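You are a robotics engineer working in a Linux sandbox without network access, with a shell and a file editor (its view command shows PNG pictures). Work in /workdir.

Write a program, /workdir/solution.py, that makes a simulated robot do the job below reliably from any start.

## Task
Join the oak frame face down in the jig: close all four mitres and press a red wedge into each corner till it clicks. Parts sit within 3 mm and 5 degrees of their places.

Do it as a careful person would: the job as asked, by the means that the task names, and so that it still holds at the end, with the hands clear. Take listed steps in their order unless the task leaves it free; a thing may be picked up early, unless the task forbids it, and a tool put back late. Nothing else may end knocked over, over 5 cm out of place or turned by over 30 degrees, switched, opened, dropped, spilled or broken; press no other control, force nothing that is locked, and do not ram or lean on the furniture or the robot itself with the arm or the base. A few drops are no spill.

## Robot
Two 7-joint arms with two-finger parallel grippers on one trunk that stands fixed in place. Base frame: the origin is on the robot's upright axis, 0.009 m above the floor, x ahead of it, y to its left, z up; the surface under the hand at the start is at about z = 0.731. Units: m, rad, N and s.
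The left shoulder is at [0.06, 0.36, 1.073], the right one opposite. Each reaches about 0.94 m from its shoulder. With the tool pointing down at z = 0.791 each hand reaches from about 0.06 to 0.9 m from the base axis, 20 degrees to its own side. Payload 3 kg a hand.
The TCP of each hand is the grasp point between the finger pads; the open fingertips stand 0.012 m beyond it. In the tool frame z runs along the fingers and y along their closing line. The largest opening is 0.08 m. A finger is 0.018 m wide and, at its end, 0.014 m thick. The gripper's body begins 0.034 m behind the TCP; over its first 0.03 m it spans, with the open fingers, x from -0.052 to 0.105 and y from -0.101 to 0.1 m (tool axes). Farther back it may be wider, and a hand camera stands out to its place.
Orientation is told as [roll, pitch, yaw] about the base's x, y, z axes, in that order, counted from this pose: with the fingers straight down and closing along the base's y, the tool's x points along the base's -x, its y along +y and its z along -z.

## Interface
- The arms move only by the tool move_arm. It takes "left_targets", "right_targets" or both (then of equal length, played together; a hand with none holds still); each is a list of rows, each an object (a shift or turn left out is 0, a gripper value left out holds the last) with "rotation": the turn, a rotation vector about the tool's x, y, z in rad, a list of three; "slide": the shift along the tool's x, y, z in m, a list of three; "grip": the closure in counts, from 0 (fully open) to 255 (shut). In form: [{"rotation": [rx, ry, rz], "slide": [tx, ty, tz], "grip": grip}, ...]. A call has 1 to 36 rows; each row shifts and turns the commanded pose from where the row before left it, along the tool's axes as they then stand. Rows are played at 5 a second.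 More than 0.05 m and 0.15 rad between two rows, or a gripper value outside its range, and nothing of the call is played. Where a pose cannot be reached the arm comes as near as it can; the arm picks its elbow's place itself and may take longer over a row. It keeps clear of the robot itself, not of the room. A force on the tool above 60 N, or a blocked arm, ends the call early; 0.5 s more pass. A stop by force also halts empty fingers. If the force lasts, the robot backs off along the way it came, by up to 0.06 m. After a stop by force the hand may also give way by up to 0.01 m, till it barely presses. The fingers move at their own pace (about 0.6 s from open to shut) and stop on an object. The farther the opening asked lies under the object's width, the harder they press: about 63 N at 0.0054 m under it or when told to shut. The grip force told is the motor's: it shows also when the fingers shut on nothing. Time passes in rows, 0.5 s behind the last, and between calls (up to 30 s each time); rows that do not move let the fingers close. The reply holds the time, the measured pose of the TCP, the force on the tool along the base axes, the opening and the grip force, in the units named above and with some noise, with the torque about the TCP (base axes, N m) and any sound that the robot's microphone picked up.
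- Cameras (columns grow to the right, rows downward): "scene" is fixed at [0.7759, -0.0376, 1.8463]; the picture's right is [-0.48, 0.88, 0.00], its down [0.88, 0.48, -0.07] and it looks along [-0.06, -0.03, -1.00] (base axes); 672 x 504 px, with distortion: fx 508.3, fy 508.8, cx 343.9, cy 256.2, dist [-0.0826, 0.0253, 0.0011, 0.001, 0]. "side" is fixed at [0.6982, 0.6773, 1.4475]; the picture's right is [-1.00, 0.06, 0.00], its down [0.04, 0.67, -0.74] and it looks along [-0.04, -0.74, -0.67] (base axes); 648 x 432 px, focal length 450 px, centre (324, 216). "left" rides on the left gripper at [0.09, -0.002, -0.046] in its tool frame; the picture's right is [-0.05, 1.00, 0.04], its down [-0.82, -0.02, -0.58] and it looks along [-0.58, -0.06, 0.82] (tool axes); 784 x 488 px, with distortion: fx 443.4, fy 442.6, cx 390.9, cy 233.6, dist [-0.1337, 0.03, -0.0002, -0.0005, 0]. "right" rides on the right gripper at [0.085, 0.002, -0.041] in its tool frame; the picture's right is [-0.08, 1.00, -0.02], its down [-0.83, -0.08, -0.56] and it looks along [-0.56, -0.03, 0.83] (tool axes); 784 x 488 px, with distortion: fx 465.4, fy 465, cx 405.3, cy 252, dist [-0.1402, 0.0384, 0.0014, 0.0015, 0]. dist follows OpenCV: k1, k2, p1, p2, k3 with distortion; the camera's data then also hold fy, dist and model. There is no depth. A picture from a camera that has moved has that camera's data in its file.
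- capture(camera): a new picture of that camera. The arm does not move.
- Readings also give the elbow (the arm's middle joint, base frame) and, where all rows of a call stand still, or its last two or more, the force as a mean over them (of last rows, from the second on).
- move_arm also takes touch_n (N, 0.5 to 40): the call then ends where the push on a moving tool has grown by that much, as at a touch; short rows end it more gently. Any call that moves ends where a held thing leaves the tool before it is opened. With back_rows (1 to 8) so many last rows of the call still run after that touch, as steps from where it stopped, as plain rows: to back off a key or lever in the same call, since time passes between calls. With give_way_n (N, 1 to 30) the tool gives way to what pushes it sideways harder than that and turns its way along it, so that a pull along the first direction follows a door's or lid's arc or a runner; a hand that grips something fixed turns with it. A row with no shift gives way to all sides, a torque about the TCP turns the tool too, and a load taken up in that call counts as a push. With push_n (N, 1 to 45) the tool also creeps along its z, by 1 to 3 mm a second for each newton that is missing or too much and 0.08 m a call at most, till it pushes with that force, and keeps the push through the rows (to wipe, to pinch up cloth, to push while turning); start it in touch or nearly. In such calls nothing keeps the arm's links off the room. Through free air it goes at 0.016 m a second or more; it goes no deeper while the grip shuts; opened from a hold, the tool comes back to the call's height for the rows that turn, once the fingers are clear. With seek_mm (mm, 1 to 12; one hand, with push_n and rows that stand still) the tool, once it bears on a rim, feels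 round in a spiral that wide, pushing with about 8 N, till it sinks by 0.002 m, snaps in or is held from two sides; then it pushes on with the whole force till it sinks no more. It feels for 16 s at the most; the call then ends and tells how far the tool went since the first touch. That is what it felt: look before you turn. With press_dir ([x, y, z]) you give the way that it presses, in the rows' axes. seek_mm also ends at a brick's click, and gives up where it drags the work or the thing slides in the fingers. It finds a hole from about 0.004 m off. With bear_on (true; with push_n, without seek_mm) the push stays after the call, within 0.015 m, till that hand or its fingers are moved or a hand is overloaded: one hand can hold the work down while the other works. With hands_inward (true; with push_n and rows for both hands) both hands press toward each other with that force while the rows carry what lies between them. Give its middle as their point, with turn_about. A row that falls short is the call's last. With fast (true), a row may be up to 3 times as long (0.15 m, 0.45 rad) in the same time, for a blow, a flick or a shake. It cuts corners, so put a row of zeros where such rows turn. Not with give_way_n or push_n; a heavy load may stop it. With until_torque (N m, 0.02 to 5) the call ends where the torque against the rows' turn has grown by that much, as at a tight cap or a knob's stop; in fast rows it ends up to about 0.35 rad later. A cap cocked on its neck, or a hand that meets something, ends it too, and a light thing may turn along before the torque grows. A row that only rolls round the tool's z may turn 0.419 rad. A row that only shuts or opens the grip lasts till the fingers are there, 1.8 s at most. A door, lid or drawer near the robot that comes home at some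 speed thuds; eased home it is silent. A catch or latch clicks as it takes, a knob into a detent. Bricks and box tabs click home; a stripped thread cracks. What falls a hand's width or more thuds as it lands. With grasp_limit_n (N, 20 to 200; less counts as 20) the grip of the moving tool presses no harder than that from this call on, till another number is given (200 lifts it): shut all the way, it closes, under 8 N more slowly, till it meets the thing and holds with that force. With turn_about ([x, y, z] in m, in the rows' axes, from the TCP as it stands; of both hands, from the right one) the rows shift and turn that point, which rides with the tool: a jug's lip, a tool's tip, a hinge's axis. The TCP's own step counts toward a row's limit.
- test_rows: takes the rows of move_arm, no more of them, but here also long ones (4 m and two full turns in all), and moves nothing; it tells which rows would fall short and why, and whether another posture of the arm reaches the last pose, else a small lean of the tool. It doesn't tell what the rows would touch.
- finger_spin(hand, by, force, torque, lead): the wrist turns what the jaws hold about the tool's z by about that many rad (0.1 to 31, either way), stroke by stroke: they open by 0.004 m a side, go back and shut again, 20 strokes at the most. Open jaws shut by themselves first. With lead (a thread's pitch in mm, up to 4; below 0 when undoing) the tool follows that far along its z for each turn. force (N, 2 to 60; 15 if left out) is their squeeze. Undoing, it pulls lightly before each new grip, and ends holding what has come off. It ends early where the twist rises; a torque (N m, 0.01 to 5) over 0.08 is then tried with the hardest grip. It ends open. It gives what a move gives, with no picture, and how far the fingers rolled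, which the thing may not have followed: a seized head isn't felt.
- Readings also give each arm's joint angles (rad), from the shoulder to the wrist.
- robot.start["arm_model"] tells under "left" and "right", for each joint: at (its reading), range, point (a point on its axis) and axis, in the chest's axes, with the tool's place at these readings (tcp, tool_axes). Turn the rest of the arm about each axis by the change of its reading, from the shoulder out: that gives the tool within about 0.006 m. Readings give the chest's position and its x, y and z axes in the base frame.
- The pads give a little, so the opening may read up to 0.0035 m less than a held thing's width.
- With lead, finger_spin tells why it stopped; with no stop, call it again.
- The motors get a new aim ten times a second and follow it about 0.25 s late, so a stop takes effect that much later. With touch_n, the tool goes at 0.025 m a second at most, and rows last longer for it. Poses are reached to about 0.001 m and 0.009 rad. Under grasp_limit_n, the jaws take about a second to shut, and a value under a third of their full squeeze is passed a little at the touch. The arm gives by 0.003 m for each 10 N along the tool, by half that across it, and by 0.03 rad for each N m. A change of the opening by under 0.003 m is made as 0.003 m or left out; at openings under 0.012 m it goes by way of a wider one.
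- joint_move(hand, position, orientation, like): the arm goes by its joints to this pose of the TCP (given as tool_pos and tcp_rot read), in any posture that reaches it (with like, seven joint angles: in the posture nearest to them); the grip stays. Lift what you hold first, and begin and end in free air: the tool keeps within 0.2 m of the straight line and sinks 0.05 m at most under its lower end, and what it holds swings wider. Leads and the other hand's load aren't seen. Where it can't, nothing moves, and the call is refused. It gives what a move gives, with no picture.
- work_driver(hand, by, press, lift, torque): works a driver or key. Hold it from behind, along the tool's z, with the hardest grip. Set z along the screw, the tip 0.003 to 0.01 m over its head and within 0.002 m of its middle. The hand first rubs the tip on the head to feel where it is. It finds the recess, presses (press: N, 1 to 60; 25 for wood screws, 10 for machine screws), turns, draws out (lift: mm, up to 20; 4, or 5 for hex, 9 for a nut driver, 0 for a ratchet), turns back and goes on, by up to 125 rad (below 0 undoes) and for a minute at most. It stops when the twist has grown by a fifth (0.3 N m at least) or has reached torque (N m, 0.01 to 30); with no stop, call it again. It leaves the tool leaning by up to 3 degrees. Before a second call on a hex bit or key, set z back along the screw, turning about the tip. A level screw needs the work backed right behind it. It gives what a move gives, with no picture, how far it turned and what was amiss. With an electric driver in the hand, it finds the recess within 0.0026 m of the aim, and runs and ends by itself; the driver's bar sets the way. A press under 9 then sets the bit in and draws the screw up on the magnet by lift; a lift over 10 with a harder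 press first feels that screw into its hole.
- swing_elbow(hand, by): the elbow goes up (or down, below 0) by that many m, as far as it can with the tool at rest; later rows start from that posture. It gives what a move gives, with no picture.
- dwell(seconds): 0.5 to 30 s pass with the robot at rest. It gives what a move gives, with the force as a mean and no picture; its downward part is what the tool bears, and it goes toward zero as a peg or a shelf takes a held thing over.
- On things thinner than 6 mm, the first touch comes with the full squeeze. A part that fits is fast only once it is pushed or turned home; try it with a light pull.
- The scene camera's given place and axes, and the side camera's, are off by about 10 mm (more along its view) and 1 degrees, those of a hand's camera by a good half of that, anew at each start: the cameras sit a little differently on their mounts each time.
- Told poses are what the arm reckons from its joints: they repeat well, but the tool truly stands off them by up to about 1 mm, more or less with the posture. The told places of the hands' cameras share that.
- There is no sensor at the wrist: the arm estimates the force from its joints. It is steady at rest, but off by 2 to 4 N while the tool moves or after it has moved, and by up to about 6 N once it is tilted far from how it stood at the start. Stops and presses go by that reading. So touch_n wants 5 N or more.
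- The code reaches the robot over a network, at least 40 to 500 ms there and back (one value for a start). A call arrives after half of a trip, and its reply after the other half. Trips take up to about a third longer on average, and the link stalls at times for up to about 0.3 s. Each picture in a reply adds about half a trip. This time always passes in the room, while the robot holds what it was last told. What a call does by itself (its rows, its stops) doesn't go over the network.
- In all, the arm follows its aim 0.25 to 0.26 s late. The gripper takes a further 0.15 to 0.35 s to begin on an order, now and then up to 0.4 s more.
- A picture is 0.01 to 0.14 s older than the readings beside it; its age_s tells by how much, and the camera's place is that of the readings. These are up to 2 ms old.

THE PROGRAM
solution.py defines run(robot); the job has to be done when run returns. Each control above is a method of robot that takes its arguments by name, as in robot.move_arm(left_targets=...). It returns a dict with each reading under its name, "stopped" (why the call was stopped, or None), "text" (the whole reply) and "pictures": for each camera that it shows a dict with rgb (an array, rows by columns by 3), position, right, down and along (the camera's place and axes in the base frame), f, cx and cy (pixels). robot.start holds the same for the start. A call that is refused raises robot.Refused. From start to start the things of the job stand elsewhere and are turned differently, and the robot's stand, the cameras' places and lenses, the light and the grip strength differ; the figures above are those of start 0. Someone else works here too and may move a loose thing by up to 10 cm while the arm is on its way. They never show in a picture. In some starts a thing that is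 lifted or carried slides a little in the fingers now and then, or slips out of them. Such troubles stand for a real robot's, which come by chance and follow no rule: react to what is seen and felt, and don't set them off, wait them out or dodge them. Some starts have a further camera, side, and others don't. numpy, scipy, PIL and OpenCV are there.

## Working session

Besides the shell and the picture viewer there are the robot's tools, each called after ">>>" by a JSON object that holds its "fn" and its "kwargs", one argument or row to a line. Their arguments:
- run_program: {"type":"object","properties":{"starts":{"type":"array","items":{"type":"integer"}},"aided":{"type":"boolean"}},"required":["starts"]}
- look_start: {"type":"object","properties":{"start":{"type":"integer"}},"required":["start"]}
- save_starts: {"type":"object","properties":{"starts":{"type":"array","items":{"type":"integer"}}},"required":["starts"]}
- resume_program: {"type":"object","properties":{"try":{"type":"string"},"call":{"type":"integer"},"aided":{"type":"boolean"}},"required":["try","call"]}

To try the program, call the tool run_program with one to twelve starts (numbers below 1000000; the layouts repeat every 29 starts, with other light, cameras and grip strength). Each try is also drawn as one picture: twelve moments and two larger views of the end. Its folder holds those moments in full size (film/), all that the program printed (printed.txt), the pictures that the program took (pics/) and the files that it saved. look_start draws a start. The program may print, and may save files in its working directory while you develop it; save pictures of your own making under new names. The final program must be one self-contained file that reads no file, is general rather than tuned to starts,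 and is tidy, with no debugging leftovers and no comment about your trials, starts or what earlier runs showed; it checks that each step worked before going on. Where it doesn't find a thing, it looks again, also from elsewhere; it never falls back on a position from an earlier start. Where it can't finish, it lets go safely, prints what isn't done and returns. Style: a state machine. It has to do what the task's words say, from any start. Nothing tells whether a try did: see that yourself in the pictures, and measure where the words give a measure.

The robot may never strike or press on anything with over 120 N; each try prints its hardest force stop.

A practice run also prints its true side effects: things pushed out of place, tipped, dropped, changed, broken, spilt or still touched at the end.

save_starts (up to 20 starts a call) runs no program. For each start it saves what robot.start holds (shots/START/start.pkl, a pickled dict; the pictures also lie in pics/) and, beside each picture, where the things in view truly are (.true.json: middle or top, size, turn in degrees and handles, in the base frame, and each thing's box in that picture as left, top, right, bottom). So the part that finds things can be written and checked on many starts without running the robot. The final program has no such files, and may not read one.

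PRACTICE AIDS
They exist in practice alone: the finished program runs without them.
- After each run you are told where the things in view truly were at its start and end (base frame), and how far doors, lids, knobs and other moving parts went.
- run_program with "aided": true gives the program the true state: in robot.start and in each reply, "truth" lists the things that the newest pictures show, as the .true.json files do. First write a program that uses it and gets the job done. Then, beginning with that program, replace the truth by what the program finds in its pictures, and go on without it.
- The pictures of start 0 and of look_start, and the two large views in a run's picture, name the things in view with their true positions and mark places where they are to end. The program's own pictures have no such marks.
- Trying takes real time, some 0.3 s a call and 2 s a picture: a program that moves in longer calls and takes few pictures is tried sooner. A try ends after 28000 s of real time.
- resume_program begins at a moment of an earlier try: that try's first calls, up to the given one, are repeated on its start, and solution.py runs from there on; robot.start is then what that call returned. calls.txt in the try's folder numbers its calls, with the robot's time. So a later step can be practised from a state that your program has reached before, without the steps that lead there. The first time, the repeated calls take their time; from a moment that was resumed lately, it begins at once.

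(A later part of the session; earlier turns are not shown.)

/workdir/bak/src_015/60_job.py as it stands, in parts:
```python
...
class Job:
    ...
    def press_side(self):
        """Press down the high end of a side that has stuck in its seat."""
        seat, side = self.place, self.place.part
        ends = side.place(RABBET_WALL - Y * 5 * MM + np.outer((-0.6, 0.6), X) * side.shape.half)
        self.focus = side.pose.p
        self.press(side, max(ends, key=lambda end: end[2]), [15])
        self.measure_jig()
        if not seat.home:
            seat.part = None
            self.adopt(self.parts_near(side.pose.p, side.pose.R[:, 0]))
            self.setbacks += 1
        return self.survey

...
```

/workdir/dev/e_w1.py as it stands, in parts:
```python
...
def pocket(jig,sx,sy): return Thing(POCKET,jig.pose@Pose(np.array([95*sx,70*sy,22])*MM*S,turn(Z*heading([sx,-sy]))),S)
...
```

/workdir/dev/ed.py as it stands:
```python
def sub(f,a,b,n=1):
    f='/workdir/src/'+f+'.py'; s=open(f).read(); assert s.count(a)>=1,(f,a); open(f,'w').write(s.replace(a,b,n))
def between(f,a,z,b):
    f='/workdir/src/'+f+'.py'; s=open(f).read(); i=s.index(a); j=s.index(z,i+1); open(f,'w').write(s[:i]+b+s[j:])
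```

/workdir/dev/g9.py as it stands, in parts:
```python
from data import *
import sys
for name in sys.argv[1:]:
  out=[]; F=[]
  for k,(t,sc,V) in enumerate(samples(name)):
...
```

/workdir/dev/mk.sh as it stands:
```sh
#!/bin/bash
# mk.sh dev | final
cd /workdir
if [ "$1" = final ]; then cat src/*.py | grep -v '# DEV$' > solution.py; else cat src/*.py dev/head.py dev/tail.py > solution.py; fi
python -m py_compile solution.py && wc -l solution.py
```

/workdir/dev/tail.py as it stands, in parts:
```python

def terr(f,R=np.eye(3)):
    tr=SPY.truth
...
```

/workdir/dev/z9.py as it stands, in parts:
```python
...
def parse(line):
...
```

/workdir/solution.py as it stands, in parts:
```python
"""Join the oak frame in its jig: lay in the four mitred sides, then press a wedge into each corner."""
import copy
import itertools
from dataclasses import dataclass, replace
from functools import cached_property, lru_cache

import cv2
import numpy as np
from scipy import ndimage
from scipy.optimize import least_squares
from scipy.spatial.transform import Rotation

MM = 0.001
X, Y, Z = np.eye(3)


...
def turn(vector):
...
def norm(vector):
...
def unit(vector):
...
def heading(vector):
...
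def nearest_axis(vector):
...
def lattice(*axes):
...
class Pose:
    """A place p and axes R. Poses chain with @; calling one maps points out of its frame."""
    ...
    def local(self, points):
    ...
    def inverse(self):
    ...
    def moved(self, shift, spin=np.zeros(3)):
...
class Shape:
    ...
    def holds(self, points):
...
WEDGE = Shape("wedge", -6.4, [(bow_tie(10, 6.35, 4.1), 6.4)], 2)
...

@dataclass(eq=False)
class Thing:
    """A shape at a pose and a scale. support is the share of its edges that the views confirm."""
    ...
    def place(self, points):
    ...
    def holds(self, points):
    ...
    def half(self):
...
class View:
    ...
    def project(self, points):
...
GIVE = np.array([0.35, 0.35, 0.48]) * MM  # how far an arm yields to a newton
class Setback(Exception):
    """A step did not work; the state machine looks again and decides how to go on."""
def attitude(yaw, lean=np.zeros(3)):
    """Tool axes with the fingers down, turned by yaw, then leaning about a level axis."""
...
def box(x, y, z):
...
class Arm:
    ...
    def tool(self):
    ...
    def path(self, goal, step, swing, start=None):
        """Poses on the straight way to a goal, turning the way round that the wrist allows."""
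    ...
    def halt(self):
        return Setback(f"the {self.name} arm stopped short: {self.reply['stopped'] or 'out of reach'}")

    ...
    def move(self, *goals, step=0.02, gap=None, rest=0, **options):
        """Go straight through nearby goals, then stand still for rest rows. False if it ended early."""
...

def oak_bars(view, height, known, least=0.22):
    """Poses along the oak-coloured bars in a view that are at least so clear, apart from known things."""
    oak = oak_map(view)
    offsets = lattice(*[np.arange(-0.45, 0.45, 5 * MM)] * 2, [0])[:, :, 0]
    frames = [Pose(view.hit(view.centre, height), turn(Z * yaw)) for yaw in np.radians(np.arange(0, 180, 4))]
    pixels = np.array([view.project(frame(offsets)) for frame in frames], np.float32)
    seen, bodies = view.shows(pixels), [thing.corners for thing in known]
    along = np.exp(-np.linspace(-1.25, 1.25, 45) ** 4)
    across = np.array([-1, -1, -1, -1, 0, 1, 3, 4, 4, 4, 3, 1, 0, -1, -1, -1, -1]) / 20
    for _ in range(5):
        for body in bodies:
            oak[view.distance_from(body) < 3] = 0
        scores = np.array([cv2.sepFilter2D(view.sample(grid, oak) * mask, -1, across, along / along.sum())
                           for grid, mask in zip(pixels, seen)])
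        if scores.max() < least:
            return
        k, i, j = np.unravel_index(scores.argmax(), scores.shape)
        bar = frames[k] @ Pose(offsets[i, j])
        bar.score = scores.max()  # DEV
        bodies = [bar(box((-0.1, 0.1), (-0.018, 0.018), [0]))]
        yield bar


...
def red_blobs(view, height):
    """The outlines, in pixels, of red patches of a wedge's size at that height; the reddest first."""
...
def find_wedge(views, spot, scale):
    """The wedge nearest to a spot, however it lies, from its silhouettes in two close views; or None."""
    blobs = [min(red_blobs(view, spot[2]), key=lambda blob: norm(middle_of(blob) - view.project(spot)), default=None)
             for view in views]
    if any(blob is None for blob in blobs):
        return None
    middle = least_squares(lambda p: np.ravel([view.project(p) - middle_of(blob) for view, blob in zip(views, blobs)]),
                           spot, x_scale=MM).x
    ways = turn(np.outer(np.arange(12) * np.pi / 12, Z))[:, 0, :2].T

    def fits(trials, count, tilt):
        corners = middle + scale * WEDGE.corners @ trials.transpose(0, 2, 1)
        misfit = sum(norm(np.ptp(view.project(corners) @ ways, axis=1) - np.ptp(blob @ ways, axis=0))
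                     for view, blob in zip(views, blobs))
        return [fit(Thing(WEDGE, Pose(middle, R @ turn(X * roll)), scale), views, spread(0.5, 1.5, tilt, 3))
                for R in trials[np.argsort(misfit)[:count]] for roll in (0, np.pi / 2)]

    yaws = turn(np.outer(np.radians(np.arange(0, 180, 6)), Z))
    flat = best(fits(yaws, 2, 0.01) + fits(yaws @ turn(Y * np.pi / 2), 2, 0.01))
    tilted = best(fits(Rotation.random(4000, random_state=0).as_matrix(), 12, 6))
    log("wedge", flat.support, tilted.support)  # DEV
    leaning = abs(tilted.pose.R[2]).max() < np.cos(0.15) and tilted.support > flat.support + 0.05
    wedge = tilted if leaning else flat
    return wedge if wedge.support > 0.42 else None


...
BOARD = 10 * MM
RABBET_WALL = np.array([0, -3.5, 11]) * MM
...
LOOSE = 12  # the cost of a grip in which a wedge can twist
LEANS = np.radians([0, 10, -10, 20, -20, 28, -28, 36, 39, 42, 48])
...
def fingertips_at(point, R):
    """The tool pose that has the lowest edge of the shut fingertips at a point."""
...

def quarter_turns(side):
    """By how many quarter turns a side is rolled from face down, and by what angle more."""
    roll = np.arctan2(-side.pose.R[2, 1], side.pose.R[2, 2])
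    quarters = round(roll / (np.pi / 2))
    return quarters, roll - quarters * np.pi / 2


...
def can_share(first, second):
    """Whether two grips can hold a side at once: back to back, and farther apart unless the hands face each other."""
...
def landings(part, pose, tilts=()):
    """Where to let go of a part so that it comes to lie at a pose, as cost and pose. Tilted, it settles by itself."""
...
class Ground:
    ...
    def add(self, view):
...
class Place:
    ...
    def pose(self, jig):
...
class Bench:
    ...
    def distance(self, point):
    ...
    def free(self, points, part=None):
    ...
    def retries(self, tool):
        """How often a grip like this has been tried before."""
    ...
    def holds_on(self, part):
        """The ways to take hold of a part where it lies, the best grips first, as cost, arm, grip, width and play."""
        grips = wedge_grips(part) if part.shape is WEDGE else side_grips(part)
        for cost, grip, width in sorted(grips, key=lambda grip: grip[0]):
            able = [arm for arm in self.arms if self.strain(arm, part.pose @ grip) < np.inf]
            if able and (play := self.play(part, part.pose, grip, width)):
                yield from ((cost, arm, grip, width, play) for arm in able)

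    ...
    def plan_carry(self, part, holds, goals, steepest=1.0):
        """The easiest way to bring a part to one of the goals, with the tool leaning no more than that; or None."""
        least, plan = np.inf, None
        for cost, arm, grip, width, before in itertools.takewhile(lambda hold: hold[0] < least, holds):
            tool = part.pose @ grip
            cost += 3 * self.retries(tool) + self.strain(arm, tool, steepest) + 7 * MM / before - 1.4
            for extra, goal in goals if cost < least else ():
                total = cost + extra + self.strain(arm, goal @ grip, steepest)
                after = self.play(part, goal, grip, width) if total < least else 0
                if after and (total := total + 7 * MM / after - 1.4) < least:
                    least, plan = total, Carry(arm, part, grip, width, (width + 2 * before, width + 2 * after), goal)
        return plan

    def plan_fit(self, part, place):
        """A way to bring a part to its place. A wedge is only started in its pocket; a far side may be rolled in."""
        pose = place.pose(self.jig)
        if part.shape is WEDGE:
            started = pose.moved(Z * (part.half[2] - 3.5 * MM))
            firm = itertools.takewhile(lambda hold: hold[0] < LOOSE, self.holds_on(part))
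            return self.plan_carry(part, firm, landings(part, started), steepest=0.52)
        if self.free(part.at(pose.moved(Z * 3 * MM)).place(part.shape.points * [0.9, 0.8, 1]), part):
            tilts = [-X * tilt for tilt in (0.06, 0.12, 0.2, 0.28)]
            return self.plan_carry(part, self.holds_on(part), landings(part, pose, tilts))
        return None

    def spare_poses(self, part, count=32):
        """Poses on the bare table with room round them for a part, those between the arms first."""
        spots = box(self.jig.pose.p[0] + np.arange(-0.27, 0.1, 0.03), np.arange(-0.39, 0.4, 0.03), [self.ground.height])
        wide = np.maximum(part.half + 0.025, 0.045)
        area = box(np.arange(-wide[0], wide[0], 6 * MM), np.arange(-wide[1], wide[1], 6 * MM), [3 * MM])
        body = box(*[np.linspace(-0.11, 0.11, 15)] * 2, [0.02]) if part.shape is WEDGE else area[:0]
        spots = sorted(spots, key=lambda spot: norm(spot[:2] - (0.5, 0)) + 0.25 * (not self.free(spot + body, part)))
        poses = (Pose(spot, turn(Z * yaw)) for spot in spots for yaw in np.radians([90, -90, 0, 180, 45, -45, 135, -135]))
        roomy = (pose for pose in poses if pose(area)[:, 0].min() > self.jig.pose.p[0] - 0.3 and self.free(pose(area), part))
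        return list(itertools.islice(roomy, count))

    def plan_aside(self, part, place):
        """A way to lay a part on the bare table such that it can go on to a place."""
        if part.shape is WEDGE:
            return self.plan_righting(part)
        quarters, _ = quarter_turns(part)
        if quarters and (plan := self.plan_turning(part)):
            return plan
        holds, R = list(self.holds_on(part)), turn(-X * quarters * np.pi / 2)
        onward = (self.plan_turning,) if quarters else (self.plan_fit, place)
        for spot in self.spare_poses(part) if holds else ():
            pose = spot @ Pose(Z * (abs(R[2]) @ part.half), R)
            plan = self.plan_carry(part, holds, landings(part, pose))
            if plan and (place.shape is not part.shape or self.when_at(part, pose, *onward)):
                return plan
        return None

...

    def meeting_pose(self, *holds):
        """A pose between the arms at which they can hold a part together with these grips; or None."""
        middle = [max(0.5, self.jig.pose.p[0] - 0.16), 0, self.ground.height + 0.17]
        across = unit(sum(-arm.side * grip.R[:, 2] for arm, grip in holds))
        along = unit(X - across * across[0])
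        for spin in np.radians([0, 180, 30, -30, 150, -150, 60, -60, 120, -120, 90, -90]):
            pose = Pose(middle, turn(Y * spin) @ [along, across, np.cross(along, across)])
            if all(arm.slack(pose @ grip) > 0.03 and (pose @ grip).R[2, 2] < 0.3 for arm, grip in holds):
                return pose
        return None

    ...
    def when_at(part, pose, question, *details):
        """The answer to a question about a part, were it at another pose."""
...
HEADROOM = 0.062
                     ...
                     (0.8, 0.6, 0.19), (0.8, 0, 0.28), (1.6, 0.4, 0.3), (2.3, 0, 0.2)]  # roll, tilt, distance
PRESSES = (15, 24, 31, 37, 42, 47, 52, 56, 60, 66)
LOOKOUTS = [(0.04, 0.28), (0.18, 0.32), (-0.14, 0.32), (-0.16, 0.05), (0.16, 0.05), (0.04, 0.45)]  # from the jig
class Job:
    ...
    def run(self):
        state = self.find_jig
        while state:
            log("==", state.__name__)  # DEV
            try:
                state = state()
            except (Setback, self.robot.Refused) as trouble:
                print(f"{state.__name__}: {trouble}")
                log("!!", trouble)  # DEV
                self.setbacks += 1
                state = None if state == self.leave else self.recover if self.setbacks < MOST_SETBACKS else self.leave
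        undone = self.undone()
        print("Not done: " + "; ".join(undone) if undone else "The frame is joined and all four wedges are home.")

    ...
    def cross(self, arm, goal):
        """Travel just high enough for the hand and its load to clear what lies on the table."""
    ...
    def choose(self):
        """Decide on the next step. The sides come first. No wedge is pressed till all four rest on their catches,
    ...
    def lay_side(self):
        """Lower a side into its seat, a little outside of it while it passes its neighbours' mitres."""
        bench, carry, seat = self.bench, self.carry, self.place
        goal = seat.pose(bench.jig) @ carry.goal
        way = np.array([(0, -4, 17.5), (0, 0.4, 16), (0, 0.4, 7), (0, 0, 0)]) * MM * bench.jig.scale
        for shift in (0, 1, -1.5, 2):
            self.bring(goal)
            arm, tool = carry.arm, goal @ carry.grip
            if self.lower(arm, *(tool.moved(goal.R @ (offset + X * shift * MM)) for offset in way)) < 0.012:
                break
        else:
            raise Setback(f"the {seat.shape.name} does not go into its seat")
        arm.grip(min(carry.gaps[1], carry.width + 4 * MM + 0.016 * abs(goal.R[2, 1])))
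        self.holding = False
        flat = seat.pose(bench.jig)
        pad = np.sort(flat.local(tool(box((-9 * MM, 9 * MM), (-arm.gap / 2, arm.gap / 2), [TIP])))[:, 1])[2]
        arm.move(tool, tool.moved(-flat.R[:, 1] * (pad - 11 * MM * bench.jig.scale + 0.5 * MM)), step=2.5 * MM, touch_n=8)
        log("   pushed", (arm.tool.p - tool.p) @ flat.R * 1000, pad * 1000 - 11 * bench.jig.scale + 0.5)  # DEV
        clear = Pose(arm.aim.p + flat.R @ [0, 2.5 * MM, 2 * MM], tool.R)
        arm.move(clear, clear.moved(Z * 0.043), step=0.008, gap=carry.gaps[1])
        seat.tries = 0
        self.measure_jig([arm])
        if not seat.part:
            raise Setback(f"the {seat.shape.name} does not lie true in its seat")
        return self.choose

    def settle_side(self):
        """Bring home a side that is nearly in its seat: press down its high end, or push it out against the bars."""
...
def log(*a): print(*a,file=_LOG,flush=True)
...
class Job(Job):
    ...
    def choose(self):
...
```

```bash
cd /workdir && dev/mk.sh final && (python -m pyflakes solution.py 2>&1 | head); awk 'length>120{print FILENAME":"FNR": "length": "$0}' solution.py | cut -c1-190; python - <<'E'
import re,ast,collections
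s=open('/workdir/solution.py').read(); t=ast.parse(s)
words=collections.Counter(re.findall(r'[A-Za-z_]\w*',re.sub(r'""".*?"""','',s,flags=re.S)))
names=set()
for n in ast.walk(t):
    if isinstance(n,(ast.FunctionDef,ast.ClassDef)): names.add(n.name)
    if isinstance(n,ast.Name) and isinstance(n.ctx,ast.Store): names.add(n.id)
    if isinstance(n,ast.Attribute) and isinstance(n.ctx,ast.Store): names.add(n.attr)
    if isinstance(n,ast.FunctionDef):
        used={x.id for x in ast.walk(n) if isinstance(x,ast.Name) and isinstance(x.ctx,ast.Load)}
        st={x.id for x in ast.walk(n) if isinstance(x,ast.Name) and isinstance(x.ctx,ast.Store)}|{a.arg for a in n.args.args}
        if st-used-{'_','self'}: print(n.name,st-used-{'_','self'})
print([n for n in names if words[n]<2])
E
```

```text
1784 solution.py
python3.13: No module named pyflakes
solution.py:445: 127:         """How much farther out the wrist may go; near the shoulder, little, so that the arm stays within the robot's width."""
solution.py:605: 121:     The unknowns are the mount's shift and turn, the height, and how far the arm stood off its told pose in each view."""
solution.py:807: 124:     return any(all(cv2.pointPolygonTest(blob.astype(np.float32), tuple(pixel), False) > 0 for pixel in view.project(halves))
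solution.py:865: 121:     fittings = [box([x], wide * 0.05, [z]) for x, z in ((-0.055, -0.042), (0.06, -0.04), (0.09, -0.04), (0.108, -0.054))]
solution.py:939: 124:         self.points = lattice(np.arange(0.2, 1.15, self.CELL), np.arange(-0.75, 0.75, self.CELL), [height + BOARD])[:, :, 0]
solution.py:999: 125:         return [part for part in self.loose if part.shape is WEDGE] + [pocket.part for pocket in self.pockets if pocket.part]
solution.py:1029: 126:         return [part for part in self.loose if part.foot > thing.foot + 4 * MM and thing.holds(part.edges - Z * 5 * MM).any()]
solution.py:1032: 122:         """A wedge looks the same either way up: take it to lie as it was laid there, or else the way that is handiest."""
solution.py:1034: 121:         top = next((pose.R[:, 2] for pose in reversed(self.laid_wedges) if norm(pose.p - wedge.pose.p) < 0.02), handiest)
solution.py:1114: 122:         poses = (Pose(spot, turn(Z * yaw)) for spot in spots for yaw in np.radians([90, -90, 0, 180, 45, -45, 135, -135]))
solution.py:1115: 125:         roomy = (pose for pose in poses if pose(area)[:, 0].min() > self.jig.pose.p[0] - 0.3 and self.free(pose(area), part))
solution.py:1138: 125:         holds = sorted(self.holds_on(side), key=lambda hold: (self.retries(side.pose @ hold[2]), hold[0] + 7 * MM / hold[4]))
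solution.py:1142: 128:                 if onward := self.when_at(side, meeting, self.plan_carry, [(0, taker, second, second_width, 5 * MM)], goals, 2):
solution.py:1168: 122:                     carry = self.plan_carry(wedge, holds, landings(wedge, pose, () if abs(pose.R[2, 0]) > 0.5 else tilts))
solution.py:1202: 127:         for askew, height, lean, yaw in itertools.product((0, 0.25, -0.25, 0.5, -0.5), (0, 0.4 * part.half[2]), LEANS, square):
solution.py:1203: 124:             inside = fingertips_at(part.pose.p + offset + Z * height, attitude(heading(way) + yaw + askew) @ turn(Y * lean))
solution.py:1220: 121:             clear = all(self.free(part.edges + Z * 3 * MM + way * t * distance, part) for t in np.linspace(0.2, 1.2, 12))
solution.py:1283: 121:         level = self.table + HEADROOM - min((points @ pose.R[2]).min() for pose in [arm.aim, *arm.path(goal, 0.05, 0.2)])
solution.py:1323: 130:         carry.grip = carry.grip.moved(carry.grip.R @ (tool.local(arm.tool.p) * (X + Z)), np.cross(closing, nearest_axis(closing)))
solution.py:1358: 128:             if arm.clicks > clicks or not arm.move(arm.aim.moved((arm.force - idle - Z * force) * GIVE), step=1.5 * MM, rest=2):
solution.py:1418: 121:         """Fit the jig anew and see which of its seats have a side in them. Sides that a wedge locks stay as they are."""
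solution.py:1554: 121:                     bench.laid_wedges += [carry.goal @ seat.part.pose.inverse() @ pocket.part.pose for pocket in pockets]
solution.py:1565: 122:         parts = sorted(bench.loose, key=lambda part: (norm(part.pose.p - self.focus) > 0.03, bench.distance(part.pose.p)))
solution.py:1569: 140:         awkward += [part for part in parts if part.shape is places[0].shape and part.pose.R[2, 2] < (0.7 if part.shape is WEDGE else 0.965)]
solution.py:1647: 122:         arm.move(tool, tool.moved(-flat.R[:, 1] * (pad - 11 * MM * bench.jig.scale + 0.5 * MM)), step=2.5 * MM, touch_n=8)
solution.py:1660: 125:         high = max(side.place(RABBET_WALL - Y * 5 * MM + np.outer((-0.6, 0.6), X) * side.shape.half), key=lambda end: end[2])
outlines {'score'}
['__matmul__', '__call__']
```

```bash
cd /workdir/dev && python - <<'E'
from ed import *
sub('10_geometry','''"""Join the oak frame in its jig: lay in the four mitred sides, then press a wedge into each corner."""
''','''"""Join the oak frame in its jig: lay in the four mitred sides, then press a wedge into each corner.

The hand cameras are calibrated on the table's grain, and things are measured by fitting their edges to the pictures.
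Bench keeps what is known and plans grips and pushes. Job is the state machine; its usual course is

    find_jig > calibrate > fit_jig > survey > choose
    choose > sight_place > pick > lay_side                     for each side
    choose > sight_place > pick > start_wedge > feel_wedge     for each wedge
    choose > press_wedge                                       for each wedge
    choose > check_frame > leave

A step that fails its check leads to recover > survey > choose. Parts that lie badly are first brought into a better
position by lay_aside, hand_over, shove or settle_side.
"""
''')
sub('10_geometry','from dataclasses','from collections import namedtuple\nfrom dataclasses')
sub('30_arm','"""How much farther out the wrist may go; near the shoulder, little, so that the arm stays within the robot\'s width."""','"""How much farther out the wrist may go; near the shoulder, the arm stays within the robot\'s width."""')
sub('40_calibrate',"The unknowns are the mount's shift and turn, the height, and how far the arm stood off its told pose in each view.","The unknowns are the mount's shift and turn, the height, and the error of the arm's told pose in each view.")
sub('45_find','''    return any(all(cv2.pointPolygonTest(blob.astype(np.float32), tuple(pixel), False) > 0 for pixel in view.project(halves))
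               for view in views for blob in red_blobs(view, halves[0, 2]))''','''    return any(all(cv2.pointPolygonTest(np.float32(blob), tuple(pixel), False) > 0 for pixel in view.project(halves))
               for view in views for blob in red_blobs(view, halves[0, 2]))''')
sub('45_find','known, least=0.22)','known, least)')
P='50_plan'
sub(P,'''    fittings = [box([x], wide * 0.05, [z]) for x, z in ((-0.055, -0.042), (0.06, -0.04), (0.09, -0.04), (0.108, -0.054))]''','''    fittings = [box([x], wide * 50, [z]) * MM for x, z in ((-55, -42), (60, -40), (90, -40), (108, -54))]''')
sub(P,'''        self.points = lattice(np.arange(0.2, 1.15, self.CELL), np.arange(-0.75, 0.75, self.CELL), [height + BOARD])[:, :, 0]''','''        ahead, across = np.arange(0.2, 1.15, self.CELL), np.arange(-0.75, 0.75, self.CELL)
        self.points = lattice(ahead, across, [height + BOARD])[:, :, 0]''')
sub(P,'''        return [part for part in self.loose if part.shape is WEDGE] + [pocket.part for pocket in self.pockets if pocket.part]''','''        started = [pocket.part for pocket in self.pockets if pocket.part]
        return [part for part in self.loose if part.shape is WEDGE] + started''')
sub(P,'''        return [part for part in self.loose if part.foot > thing.foot + 4 * MM and thing.holds(part.edges - Z * 5 * MM).any()]''','''        return [part for part in self.loose
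                if part.foot > thing.foot + 4 * MM and thing.holds(part.edges - Z * 5 * MM).any()]''')
between(P,'        """A wedge looks the same','        return wedge if wedge','''        """A wedge looks the same either way up: take it to lie as it was laid there, or else the handiest way."""
        laid = [pose for pose in self.laid_wedges if norm(pose.p - wedge.pose.p) < 0.02]
        top = laid[-1].R[:, 2] if laid else Z - 0.2 * unit(wedge.pose.p)
''')
between(P,'    def spare_poses(','    def plan_aside(','''    def spare_poses(self, part, count=32):
        """Poses on the bare table with room round them for a part, those between the arms first."""
        nearest = self.jig.pose.p[0] - 0.3
        spots = box(nearest + np.arange(0.03, 0.4, 0.03), np.arange(-0.39, 0.4, 0.03), [self.ground.height])
        wide = np.maximum(part.half + 0.025, 0.045)
        area = box(np.arange(-wide[0], wide[0], 6 * MM), np.arange(-wide[1], wide[1], 6 * MM), [3 * MM])
        body = box(*[np.linspace(-0.11, 0.11, 15)] * 2, [0.02]) if part.shape is WEDGE else area[:0]
        spots = sorted(spots, key=lambda spot: norm(spot[:2] - (0.5, 0)) + 0.25 * (not self.free(spot + body, part)))
        yaws = np.radians([90, -90, 0, 180, 45, -45, 135, -135])
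        poses = (Pose(spot, turn(Z * yaw)) for spot in spots for yaw in yaws)
        roomy = (pose for pose in poses if pose(area)[:, 0].min() > nearest and self.free(pose(area), part))
        return list(itertools.islice(roomy, count))

''')
sub(P,'''@dataclass
class Carry:''','''Hold = namedtuple("Hold", "cost arm grip width play")


@dataclass
class Carry:''')
sub(P,'"""The ways to take hold of a part where it lies, the best grips first, as cost, arm, grip, width and play."""','"""The ways to take hold of a part where it lies, the best grips first."""')
sub(P,'yield from ((cost, arm, grip, width, play) for arm in able)','yield from (Hold(cost, arm, grip, width, play) for arm in able)')
sub(P,'lambda hold: hold[0] < least','lambda hold: hold.cost < least')
sub(P,'lambda hold: hold[0] < LOOSE','lambda hold: hold.cost < LOOSE')
between(P,'        holds = sorted(self.holds_on(side)','    def meeting_pose','''        holds = sorted(self.holds_on(side),
                       key=lambda hold: (self.retries(side.pose @ hold.grip), hold.cost + 7 * MM / hold.play))
        for (_, giver, grip, width, play), (_, second, second_width) in itertools.product(holds, seconds):
            taker = next(arm for arm in self.arms if arm is not giver)
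            if can_share(grip, second) and (meeting := self.meeting_pose((giver, grip), (taker, second))):
                takeover = Hold(0, taker, second, second_width, 5 * MM)
                if onward := self.when_at(side, meeting, self.plan_carry, [takeover], goals, 2):
                    return Carry(giver, side, grip, width, (width + 2 * play, width + 0.02), meeting, onward)
        return None

''')
sub(P,'''                    carry = self.plan_carry(wedge, holds, landings(wedge, pose, () if abs(pose.R[2, 0]) > 0.5 else tilts))
''','''                    on_end = abs(pose.R[2, 0]) > 0.5
                    carry = self.plan_carry(wedge, holds, landings(wedge, pose, () if on_end else tilts))
''')
sub(P,'''        for askew, height, lean, yaw in itertools.product((0, 0.25, -0.25, 0.5, -0.5), (0, 0.4 * part.half[2]), LEANS, square):
            inside = fingertips_at(part.pose.p + offset + Z * height, attitude(heading(way) + yaw + askew) @ turn(Y * lean))
            back = 0.128
''','''        for askew, height, lean, yaw in itertools.product((0, 0.25, -0.25, 0.5, -0.5), (0, 0.4), LEANS, square):
            R = attitude(heading(way) + yaw + askew) @ turn(Y * lean)
            inside, back = fingertips_at(part.pose.p + offset + Z * height * part.half[2], R), 0.128
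''')
sub(P,'''            clear = all(self.free(part.edges + Z * 3 * MM + way * t * distance, part) for t in np.linspace(0.2, 1.2, 12))''','''            clear = all(self.free(part.edges + Z * 3 * MM + way * far, part)
                        for far in np.linspace(0.2, 1.2, 12) * distance)''')
J='60_job'
sub(J,'PRESSES = (15, 24, 31, 37, 42, 47, 52, 56, 60, 66)','PRESSES = (15, 24, 31, 37, 42, 47, 52, 56, 59)')
sub(J,'except (Setback, self.robot.Refused) as trouble','except (Setback, self.robot.Refused, ValueError, IndexError, cv2.error) as trouble')
sub(J,'''                log("!!", trouble)  # DEV''','''                log("!!", trouble if isinstance(trouble, Setback) else __import__("traceback").format_exc())  # DEV''')
sub(J,'''        level = self.table + HEADROOM - min((points @ pose.R[2]).min() for pose in [arm.aim, *arm.path(goal, 0.05, 0.2)])''','''        lowest = min((points @ pose.R[2]).min() for pose in [arm.aim, *arm.path(goal, 0.05, 0.2)])
        level = self.table + HEADROOM - lowest''')
sub(J,'''        carry.grip = carry.grip.moved(carry.grip.R @ (tool.local(arm.tool.p) * (X + Z)), np.cross(closing, nearest_axis(closing)))''','''        shortfall = carry.grip.R @ (tool.local(arm.tool.p) * (X + Z))
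        carry.grip = carry.grip.moved(shortfall, np.cross(closing, nearest_axis(closing)))''')
sub(J,'''            if arm.clicks > clicks or not arm.move(arm.aim.moved((arm.force - idle - Z * force) * GIVE), step=1.5 * MM, rest=2):''','''            deeper = arm.aim.moved((arm.force - idle - Z * force) * GIVE)
            if arm.clicks > clicks or not arm.move(deeper, step=1.5 * MM, rest=2):''')
sub(J,'"""Fit the jig anew and see which of its seats have a side in them. Sides that a wedge locks stay as they are."""','"""Fit the jig anew and see which of its seats have a side in them, apart from those that a wedge locks."""')
sub(J,'''                    bench.laid_wedges += [carry.goal @ seat.part.pose.inverse() @ pocket.part.pose for pocket in pockets]''','''                    change = carry.goal @ seat.part.pose.inverse()
                    bench.laid_wedges += [change @ pocket.part.pose for pocket in pockets]''')
sub(J,'''        parts = sorted(bench.loose, key=lambda part: (norm(part.pose.p - self.focus) > 0.03, bench.distance(part.pose.p)))''','''        parts = sorted(bench.loose,
                       key=lambda part: (norm(part.pose.p - self.focus) > 0.03, bench.distance(part.pose.p)))''')
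sub(J,'''        awkward += [part for part in parts if part.shape is places[0].shape and part.pose.R[2, 2] < (0.7 if part.shape is WEDGE else 0.965)]''','''        awkward += [part for part in parts if part.shape is places[0].shape and not upright(part)]''')
sub(P,'''def quarter_turns(side):''','''def upright(part):
    return part.pose.R[2, 2] >= (0.7 if part.shape is WEDGE else 0.965)


def quarter_turns(side):''')
between(J,'        arm.move(tool, tool.moved(-flat.R[:, 1] * (pad','        clear = Pose(','''        outward = -flat.R[:, 1] * (pad - 11 * MM * bench.jig.scale + 0.5 * MM)
        arm.move(tool, tool.moved(outward), step=2.5 * MM, touch_n=8)
        log("   pushed", (arm.tool.p - tool.p) @ flat.R * 1000, pad * 1000 - 11 * bench.jig.scale + 0.5)  # DEV
''')
sub(J,'''"""Lower a side into its seat, a little outside of it while it passes its neighbours' mitres."""''','''"""Lower a side into its seat, a little outside of it while it passes its neighbours' mitres.
        Then let go, and push it against the jig's bars with the inner finger."""''')
sub(J,'''        high = max(side.place(RABBET_WALL - Y * 5 * MM + np.outer((-0.6, 0.6), X) * side.shape.half), key=lambda end: end[2])''','''        ends = side.place(RABBET_WALL - Y * 5 * MM + np.outer((-0.6, 0.6), X) * side.shape.half)
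        high = ends[ends[:, 2].argmax()]''')
sub('30_arm','''Setback(f"the {self.name} arm stopped short: {self.reply['stopped'] or 'out of reach'}")''','''Setback(self.reply["stopped"] or f"the {self.name} arm fell short of its goal")''')
E
sed -i 's/oak_bars(\(V\[[01]\]\),table+.018,\[\])/oak_bars(\1,table+.018,[],.22)/' g1*.py g9.py
./mk.sh final; awk 'length>120{print FILENAME":"FNR": "length": "$0}' ../solution.py; grep -n "log(\|desc(\|terr(" ../solution.py | grep -v np.log | head
```

```text
1822 solution.py
```

>>> {"fn": "run_program", "kwargs": {
  "starts": [2001,2004,2007,2009,2012,2014,2017,2020,2023,2025,2027,2029]
}}

```text
start 2001: the program ran to its end; ended at 1052 s after 611 calls; force stops 0; side effects: none; picture: runs/030_start2001/film.png
truly, at the start (base frame, m): frame jig middle [0.735, -0.062, 0.744], turned 152.0 degrees; long oak side middle [0.792, -0.421, 0.751], turned -169.0 degrees; short oak side middle [0.705, 0.183, 0.751], turned 0.0 degrees; long oak side middle [0.845, -0.284, 0.751], turned -21.0 degrees; short oak side middle [0.923, -0.418, 0.751], turned -89.0 degrees; red corner wedge middle [0.794, 0.203, 0.746], turned 85.0 degrees; red corner wedge middle [0.77, 0.314, 0.746], turned 126.0 degrees; red corner wedge middle [0.743, 0.107, 0.746], turned 45.0 degrees; red corner wedge middle [0.795, 0.29, 0.746], turned 104.0 degrees; short side board middle [0.747, 0.209, 0.736], turned 81.0 degrees; long side board middle [0.824, -0.349, 0.736], turned 81.0 degrees
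truly, at the end (base frame, m): frame jig middle [0.732, -0.064, 0.744], turned 152.0 degrees; long oak side middle [0.762, -0.008, 0.755], turned 152.0 degrees; short oak side middle [0.808, -0.105, 0.755], turned 62.0 degrees; long oak side middle [0.701, -0.12, 0.755], turned -28.0 degrees; short oak side middle [0.655, -0.023, 0.755], turned -118.0 degrees; red corner wedge middle [0.779, -0.165, 0.759], turned -29.0 degrees; red corner wedge middle [0.684, 0.037, 0.759], turned -28.0 degrees; red corner wedge middle [0.842, -0.049, 0.759], turned 61.0 degrees; red corner wedge middle [0.621, -0.08, 0.759], turned 61.0 degrees
sight_place: the pocket is not where it should be
The frame is joined and all four wedges are home.

start 2004: the program ran to its end; ended at 1087 s after 742 calls; force stops 0; side effects: none; picture: runs/030_start2004/film.png
truly, at the start (base frame, m): frame jig middle [0.684, 0.013, 0.754], turned 81.0 degrees; long oak side middle [0.748, 0.319, 0.76], turned 172.0 degrees; short oak side middle [0.817, -0.243, 0.76], turned 0.0 degrees; long oak side middle [0.742, 0.263, 0.76], turned -16.0 degrees; short oak side middle [0.851, -0.321, 0.76], turned 173.0 degrees; red corner wedge middle [0.713, -0.372, 0.755], turned -138.0 degrees; red corner wedge middle [0.686, -0.269, 0.755], turned 140.0 degrees; red corner wedge middle [0.664, -0.168, 0.747], turned 119.0 degrees; red corner wedge middle [0.813, -0.395, 0.747], turned 1.0 degrees
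truly, at the end (base frame, m): frame jig middle [0.684, 0.013, 0.754], turned 81.0 degrees; long oak side middle [0.612, 0.024, 0.767], turned -98.0 degrees; short oak side middle [0.699, 0.112, 0.767], turned 172.0 degrees; long oak side middle [0.756, 0.003, 0.767], turned 81.0 degrees; short oak side middle [0.669, -0.085, 0.767], turned -8.0 degrees; red corner wedge middle [0.594, -0.077, 0.772], turned -100.0 degrees; red corner wedge middle [0.744, -0.099, 0.772], turned -9.0 degrees; red corner wedge middle [0.624, 0.126, 0.772], turned -10.0 degrees; red corner wedge middle [0.774, 0.104, 0.772], turned -98.0 degrees
press_wedge: a wedge did not click
The frame is joined and all four wedges are home.

start 2007: the program ran to its end; ended at 1174 s after 722 calls; force stops 0; side effects: none; picture: runs/030_start2007/film.png
truly, at the start (base frame, m): frame jig middle [0.587, -0.147, 0.756], turned 76.0 degrees; long oak side middle [0.738, 0.171, 0.764], turned 158.0 degrees; short oak side middle [0.647, 0.067, 0.764], turned 175.0 degrees; long oak side middle [0.586, -0.345, 0.764], turned -6.0 degrees; short oak side middle [0.708, 0.121, 0.764], turned -13.0 degrees; red corner wedge middle [0.692, -0.004, 0.759], turned -132.0 degrees; red corner wedge middle [0.62, 0.205, 0.759], turned -31.0 degrees; red corner wedge middle [0.548, 0.057, 0.759], turned 75.0 degrees; red corner wedge middle [0.541, -0.553, 0.753], turned -12.0 degrees; short side board middle [0.684, 0.101, 0.748], turned 72.0 degrees; long side board middle [0.606, -0.442, 0.748], turned 88.0 degrees
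truly, at the end (base frame, m): frame jig middle [0.587, -0.147, 0.756], turned 76.0 degrees; long oak side middle [0.523, -0.131, 0.768], turned -104.0 degrees; short oak side middle [0.61, -0.058, 0.768], turned 166.0 degrees; long oak side middle [0.652, -0.163, 0.768], turned 76.0 degrees; short oak side middle [0.565, -0.236, 0.768], turned -14.0 degrees; red corner wedge middle [0.497, -0.221, 0.772], turned 77.0 degrees; red corner wedge middle [0.543, -0.038, 0.772], turned -14.0 degrees; red corner wedge middle [0.631, -0.256, 0.772], turned 166.0 degrees; red corner wedge middle [0.678, -0.072, 0.772], turned -104.0 degrees
press_wedge: a wedge did not click
The frame is joined and all four wedges are home.

start 2009: the program ran to its end; ended at 1442 s after 948 calls; force stops 0; side effects: none; picture: runs/030_start2009/film.png
truly, at the start (base frame, m): frame jig middle [0.755, -0.104, 0.758], turned -82.0 degrees; long oak side middle [0.776, -0.406, 0.765], turned -158.0 degrees; short oak side middle [0.745, 0.154, 0.765], turned 12.0 degrees; long oak side middle [0.743, 0.083, 0.765], turned 10.0 degrees; short oak side middle [0.724, 0.221, 0.765], turned 31.0 degrees; red corner wedge middle [0.837, -0.258, 0.752], turned -76.0 degrees; red corner wedge middle [0.849, 0.208, 0.761], turned -139.0 degrees; red corner wedge middle [0.833, -0.481, 0.756], turned 49.0 degrees; red corner wedge middle [0.772, 0.284, 0.761], turned -155.0 degrees; short side board middle [0.764, 0.196, 0.75], turned 111.0 degrees
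truly, at the end (base frame, m): frame jig middle [0.758, -0.107, 0.758], turned -84.0 degrees; long oak side middle [0.823, -0.101, 0.77], turned 96.0 degrees; short oak side middle [0.767, -0.197, 0.77], turned 6.0 degrees; long oak side middle [0.692, -0.113, 0.77], turned -84.0 degrees; short oak side middle [0.749, -0.017, 0.77], turned -174.0 degrees; red corner wedge middle [0.835, -0.193, 0.775], turned -175.0 degrees; red corner wedge middle [0.681, -0.021, 0.775], turned 96.0 degrees; red corner wedge middle [0.817, -0.008, 0.775], turned -85.0 degrees; red corner wedge middle [0.699, -0.206, 0.775], turned 96.0 degrees
start_wedge: stopped (left hand): the held thing left the tool; the commanded pose is now the measured one
lay_aside: stopped (left hand): the held thing left the tool; the commanded pose is now the measured one
press_wedge: a wedge did not click
pick: the wedge is not where it was
press_wedge: a wedge did not click
press_wedge: a wedge did not click
Not done: the wedge at (95, 70) mm in the jig

start 2012: the program ran to its end; ended at 975 s after 580 calls; force stops 0; side effects: none; picture: runs/030_start2012/film.png
truly, at the start (base frame, m): frame jig middle [0.73, -0.045, 0.743], turned -73.0 degrees; long oak side middle [0.676, 0.323, 0.75], turned -97.0 degrees; short oak side middle [0.851, -0.246, 0.75], turned -13.0 degrees; long oak side middle [0.827, -0.333, 0.75], turned -168.0 degrees; short oak side middle [0.764, 0.205, 0.75], turned -179.0 degrees; red corner wedge middle [0.613, 0.312, 0.745], turned -116.0 degrees; red corner wedge middle [0.618, 0.233, 0.745], turned 111.0 degrees; red corner wedge middle [0.643, 0.124, 0.745], turned -152.0 degrees; red corner wedge middle [0.706, 0.131, 0.745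], turned 158.0 degrees; short side board middle [0.71, 0.232, 0.734], turned -75.0 degrees; long side board middle [0.806, -0.314, 0.734], turned -67.0 degrees
truly, at the end (base frame, m): frame jig middle [0.731, -0.045, 0.743], turned -73.0 degrees; long oak side middle [0.795, -0.025, 0.755], turned 107.0 degrees; short oak side middle [0.703, 0.044, 0.755], turned -163.0 degrees; long oak side middle [0.666, -0.065, 0.755], turned -73.0 degrees; short oak side middle [0.758, -0.133, 0.755], turned 17.0 degrees; red corner wedge middle [0.77, 0.068, 0.76], turned -73.0 degrees; red corner wedge middle [0.635, 0.026, 0.76], turned 17.0 degrees; red corner wedge middle [0.826, -0.115, 0.76], turned -162.0 degrees; red corner wedge middle [0.692, -0.157, 0.76], turned 107.0 degrees
lay_side: the short side does not lie true in its seat
lay_side: the long side does not lie true in its seat
pick: the wedge is not where it was
The frame is joined and all four wedges are home.

start 2014: the program ran to its end; ended at 783 s after 546 calls; force stops 0; side effects: none; picture: runs/030_start2014/film.png
truly, at the start (base frame, m): frame jig middle [0.752, -0.185, 0.762], turned -174.0 degrees; long oak side middle [0.758, -0.493, 0.768], turned -157.0 degrees; short oak side middle [0.666, 0.061, 0.769], turned -11.0 degrees; long oak side middle [0.764, -0.384, 0.768], turned 180.0 degrees; short oak side middle [0.682, 0.16, 0.769], turned 152.0 degrees; red corner wedge middle [0.608, 0.02, 0.764], turned 149.0 degrees; red corner wedge middle [0.681, 0.204, 0.764], turned 107.0 degrees; red corner wedge middle [0.801, 0.16, 0.764], turned 172.0 degrees; red corner wedge middle [0.666, 0.007, 0.764], turned -144.0 degrees; long side board middle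 [0.73, -0.476, 0.752], turned 93.0 degrees; short side board middle [0.704, 0.099, 0.753], turned 82.0 degrees
truly, at the end (base frame, m): frame jig middle [0.752, -0.185, 0.762], turned -174.0 degrees; long oak side middle [0.76, -0.256, 0.774], turned 6.0 degrees; short oak side middle [0.655, -0.195, 0.774], turned -84.0 degrees; long oak side middle [0.745, -0.114, 0.774], turned -174.0 degrees; short oak side middle [0.85, -0.174, 0.774], turned 96.0 degrees; red corner wedge middle [0.861, -0.249, 0.779], turned 6.0 degrees; red corner wedge middle [0.845, -0.1, 0.779], turned 96.0 degrees; red corner wedge middle [0.66, -0.27, 0.779], turned 95.0 degrees; red corner wedge middle [0.643, -0.121, 0.779], turned 6.0 degrees
pick: the fingers met something beside the short side
The frame is joined and all four wedges are home.

start 2017: the program ran to its end; ended at 701 s after 482 calls; force stops 0; side effects: none; picture: runs/030_start2017/film.png
truly, at the start (base frame, m): frame jig middle [0.571, -0.202, 0.744], turned 13.0 degrees; long oak side middle [0.73, -0.482, 0.752], turned -25.0 degrees; short oak side middle [0.737, -0.409, 0.752], turned 1.0 degrees; long oak side middle [0.614, 0.09, 0.752], turned 155.0 degrees; short oak side middle [0.71, 0.179, 0.752], turned -7.0 degrees; red corner wedge middle [0.767, 0.04, 0.747], turned -121.0 degrees; red corner wedge middle [0.73, -0.579, 0.737], turned 29.0 degrees; red corner wedge middle [0.822, 0.102, 0.747], turned 45.0 degrees; red corner wedge middle [0.573, -0.565, 0.747], turned 120.0 degrees; long side board middle [0.676, -0.473, 0.735], turned 109.0 degrees
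truly, at the end (base frame, m): frame jig middle [0.571, -0.202, 0.744], turned 13.0 degrees; long oak side middle [0.588, -0.272, 0.757], turned 13.0 degrees; short oak side middle [0.475, -0.224, 0.757], turned -77.0 degrees; long oak side middle [0.555, -0.131, 0.757], turned -167.0 degrees; short oak side middle [0.668, -0.179, 0.757], turned 103.0 degrees; red corner wedge middle [0.455, -0.151, 0.762], turned 13.0 degrees; red corner wedge middle [0.688, -0.252, 0.762], turned 14.0 degrees; red corner wedge middle [0.489, -0.298, 0.762], turned -77.0 degrees; red corner wedge middle [0.654, -0.105, 0.762], turned 103.0 degrees
The frame is joined and all four wedges are home.

start 2020: the program ran to its end; ended at 777 s after 491 calls; force stops 0; side effects: none; picture: runs/030_start2020/film.png
truly, at the start (base frame, m): frame jig middle [0.707, -0.041, 0.749], turned -93.0 degrees; long oak side middle [0.57, 0.254, 0.756], turned -165.0 degrees; short oak side middle [0.798, -0.319, 0.755], turned 6.0 degrees; long oak side middle [0.596, 0.171, 0.756], turned -169.0 degrees; short oak side middle [0.792, -0.4, 0.755], turned -26.0 degrees; red corner wedge middle [0.837, -0.218, 0.742], turned 49.0 degrees; red corner wedge middle [0.653, -0.366, 0.75], turned -34.0 degrees; red corner wedge middle [0.764, -0.213, 0.742], turned -127.0 degrees; red corner wedge middle [0.66, -0.294, 0.75], turned 57.0 degrees; long side board middle [0.605, 0.224, 0.74], turned -78.0 degrees; short side board middle [0.748, -0.369, 0.739], turned -92.0 degrees
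truly, at the end (base frame, m): frame jig middle [0.707, -0.041, 0.749], turned -93.0 degrees; long oak side middle [0.779, -0.044, 0.762], turned 87.0 degrees; short oak side middle [0.703, -0.139, 0.762], turned -3.0 degrees; long oak side middle [0.635, -0.038, 0.762], turned -93.0 degrees; short oak side middle [0.712, 0.058, 0.762], turned 178.0 degrees; red corner wedge middle [0.628, -0.139, 0.767], turned 88.0 degrees; red corner wedge middle [0.778, -0.146, 0.767], turned 178.0 degrees; red corner wedge middle [0.637, 0.064, 0.767], turned -3.0 degrees; red corner wedge middle [0.787, 0.058, 0.767], turned -93.0 degrees
The frame is joined and all four wedges are home.

start 2023: the program ran to its end; ended at 632 s after 449 calls; force stops 0; side effects: none; picture: runs/030_start2023/film.png
truly, at the start (base frame, m): frame jig middle [0.626, -0.211, 0.744], turned -104.0 degrees; long oak side middle [0.596, -0.583, 0.751], turned -178.0 degrees; short oak side middle [0.617, 0.021, 0.751], turned -46.0 degrees; long oak side middle [0.552, -0.483, 0.751], turned -180.0 degrees; short oak side middle [0.628, 0.099, 0.751], turned 174.0 degrees; red corner wedge middle [0.636, 0.168, 0.746], turned 150.0 degrees; red corner wedge middle [0.75, -0.007, 0.746], turned 132.0 degrees; red corner wedge middle [0.695, -0.027, 0.746], turned -123.0 degrees; red corner wedge middle [0.577, 0.167, 0.746], turned 177.0 degrees; long side board middle [0.582, -0.516, 0.736], turned 94.0 degrees; short side board middle [0.65, 0.061, 0.735], turned 80.0 degrees
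truly, at the end (base frame, m): frame jig middle [0.626, -0.211, 0.744], turned -104.0 degrees; long oak side middle [0.559, -0.194, 0.757], turned -104.0 degrees; short oak side middle [0.604, -0.303, 0.757], turned -14.0 degrees; long oak side middle [0.693, -0.228, 0.757], turned 76.0 degrees; short oak side middle [0.649, -0.119, 0.757], turned 166.0 degrees; red corner wedge middle [0.673, -0.323, 0.761], turned -14.0 degrees; red corner wedge middle [0.533, -0.289, 0.761], turned 76.0 degrees; red corner wedge middle [0.58, -0.099, 0.761], turned 166.0 degrees; red corner wedge middle [0.72, -0.133, 0.761], turned -104.0 degrees
The frame is joined and all four wedges are home.

start 2025: the program ran to its end; ended at 835 s after 509 calls; force stops 0; side effects: none; picture: runs/030_start2025/film.png
truly, at the start (base frame, m): frame jig middle [0.622, -0.203, 0.752], turned -167.0 degrees; long oak side middle [0.858, 0.165, 0.757], turned -171.0 degrees; short oak side middle [0.599, 0.077, 0.76], turned 178.0 degrees; long oak side middle [0.69, -0.448, 0.759], turned -11.0 degrees; short oak side middle [0.632, 0.164, 0.76], turned 176.0 degrees; red corner wedge middle [0.654, -0.598, 0.746], turned 26.0 degrees; red corner wedge middle [0.672, 0.205, 0.755], turned -78.0 degrees; red corner wedge middle [0.737, 0.084, 0.755], turned 27.0 degrees; red corner wedge middle [0.628, 0.223, 0.755], turned -77.0 degrees; short side board middle [0.664, 0.106, 0.744], turned 67.0 degrees
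truly, at the end (base frame, m): frame jig middle [0.622, -0.203, 0.752], turned -167.0 degrees; long oak side middle [0.637, -0.267, 0.764], turned 13.0 degrees; short oak side middle [0.535, -0.223, 0.764], turned -77.0 degrees; long oak side middle [0.608, -0.14, 0.764], turned -167.0 degrees; short oak side middle [0.71, -0.183, 0.764], turned 103.0 degrees; red corner wedge middle [0.517, -0.157, 0.768], turned -167.0 degrees; red corner wedge middle [0.727, -0.249, 0.768], turned 14.0 degrees; red corner wedge middle [0.548, -0.29, 0.768], turned -77.0 degrees; red corner wedge middle [0.697, -0.116, 0.768], turned -77.0 degrees
The frame is joined and all four wedges are home.

start 2027: the program ran to its end; ended at 773 s after 477 calls; force stops 0; side effects: none; picture: runs/030_start2027/film.png
truly, at the start (base frame, m): frame jig middle [0.707, -0.135, 0.76], turned -173.0 degrees; long oak side middle [0.711, -0.502, 0.768], turned 11.0 degrees; short oak side middle [0.8, -0.313, 0.758], turned 5.0 degrees; long oak side middle [0.697, -0.408, 0.768], turned 8.0 degrees; short oak side middle [0.688, 0.234, 0.768], turned 171.0 degrees; red corner wedge middle [0.658, 0.284, 0.763], turned 40.0 degrees; red corner wedge middle [0.827, 0.17, 0.763], turned 176.0 degrees; red corner wedge middle [0.59, 0.186, 0.763], turned 177.0 degrees; red corner wedge middle [0.68, 0.102, 0.763], turned 80.0 degrees; short side board middle [0.691, 0.168, 0.752], turned 51.0 degrees; long side board middle [0.709, -0.437, 0.752], turned 96.0 degrees
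truly, at the end (base frame, m): frame jig middle [0.707, -0.135, 0.76], turned -173.0 degrees; long oak side middle [0.715, -0.201, 0.772], turned 7.0 degrees; short oak side middle [0.617, -0.146, 0.772], turned -83.0 degrees; long oak side middle [0.699, -0.068, 0.772], turned -173.0 degrees; short oak side middle [0.798, -0.123, 0.772], turned 97.0 degrees; red corner wedge middle [0.605, -0.077, 0.777], turned -173.0 degrees; red corner wedge middle [0.622, -0.215, 0.777], turned 97.0 degrees; red corner wedge middle [0.792, -0.054, 0.777], turned 97.0 degrees; red corner wedge middle [0.809, -0.192, 0.777], turned 7.0 degrees
The frame is joined and all four wedges are home.

start 2029: the program ran to its end; ended at 915 s after 555 calls; force stops 0; side effects: none; picture: runs/030_start2029/film.png
truly, at the start (base frame, m): frame jig middle [0.774, -0.084, 0.757], turned -85.0 degrees; long oak side middle [0.877, -0.399, 0.764], turned -36.0 degrees; short oak side middle [0.807, -0.312, 0.764], turned -171.0 degrees; long oak side middle [0.814, 0.106, 0.763], turned -2.0 degrees; short oak side middle [0.842, 0.251, 0.764], turned -7.0 degrees; red corner wedge middle [0.697, -0.42, 0.76], turned -134.0 degrees; red corner wedge middle [0.748, -0.361, 0.76], turned 166.0 degrees; red corner wedge middle [0.759, -0.454, 0.76], turned -41.0 degrees; red corner wedge middle [0.677, -0.289, 0.76], turned 51.0 degrees; short side board middle [0.786, -0.382, 0.749], turned -97.0 degrees; long side board middle [0.825, 0.214, 0.748], turned -106.0 degrees
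truly, at the end (base frame, m): frame jig middle [0.774, -0.084, 0.757], turned -85.0 degrees; long oak side middle [0.705, -0.09, 0.77], turned -85.0 degrees; short oak side middle [0.766, 0.011, 0.77], turned -175.0 degrees; long oak side middle [0.842, -0.078, 0.77], turned 95.0 degrees; short oak side middle [0.782, -0.179, 0.77], turned 5.0 degrees; red corner wedge middle [0.854, -0.176, 0.774], turned 5.0 degrees; red corner wedge middle [0.693, 0.007, 0.774], turned -175.0 degrees; red corner wedge middle [0.71, -0.188, 0.774], turned 94.0 degrees; red corner wedge middle [0.837, 0.02, 0.774], turned -85.0 degrees
The frame is joined and all four wedges are home.
```

```bash
cd /workdir && cp solution.py bak/solution_030.py && cp -r src bak/src_030 && dev/mk.sh dev; ls runs/030_start2009; head -5 runs/030_start2009/calls.txt | cut -c1-300
```

```text
1897 solution.py
calls.txt
film
film.png
pics
printed.txt
solution.py
1 1.4 s joint_move
2 2.7 s joint_move
3 4.3 s joint_move
4 5.8 s joint_move
5 5.9 s capture
```

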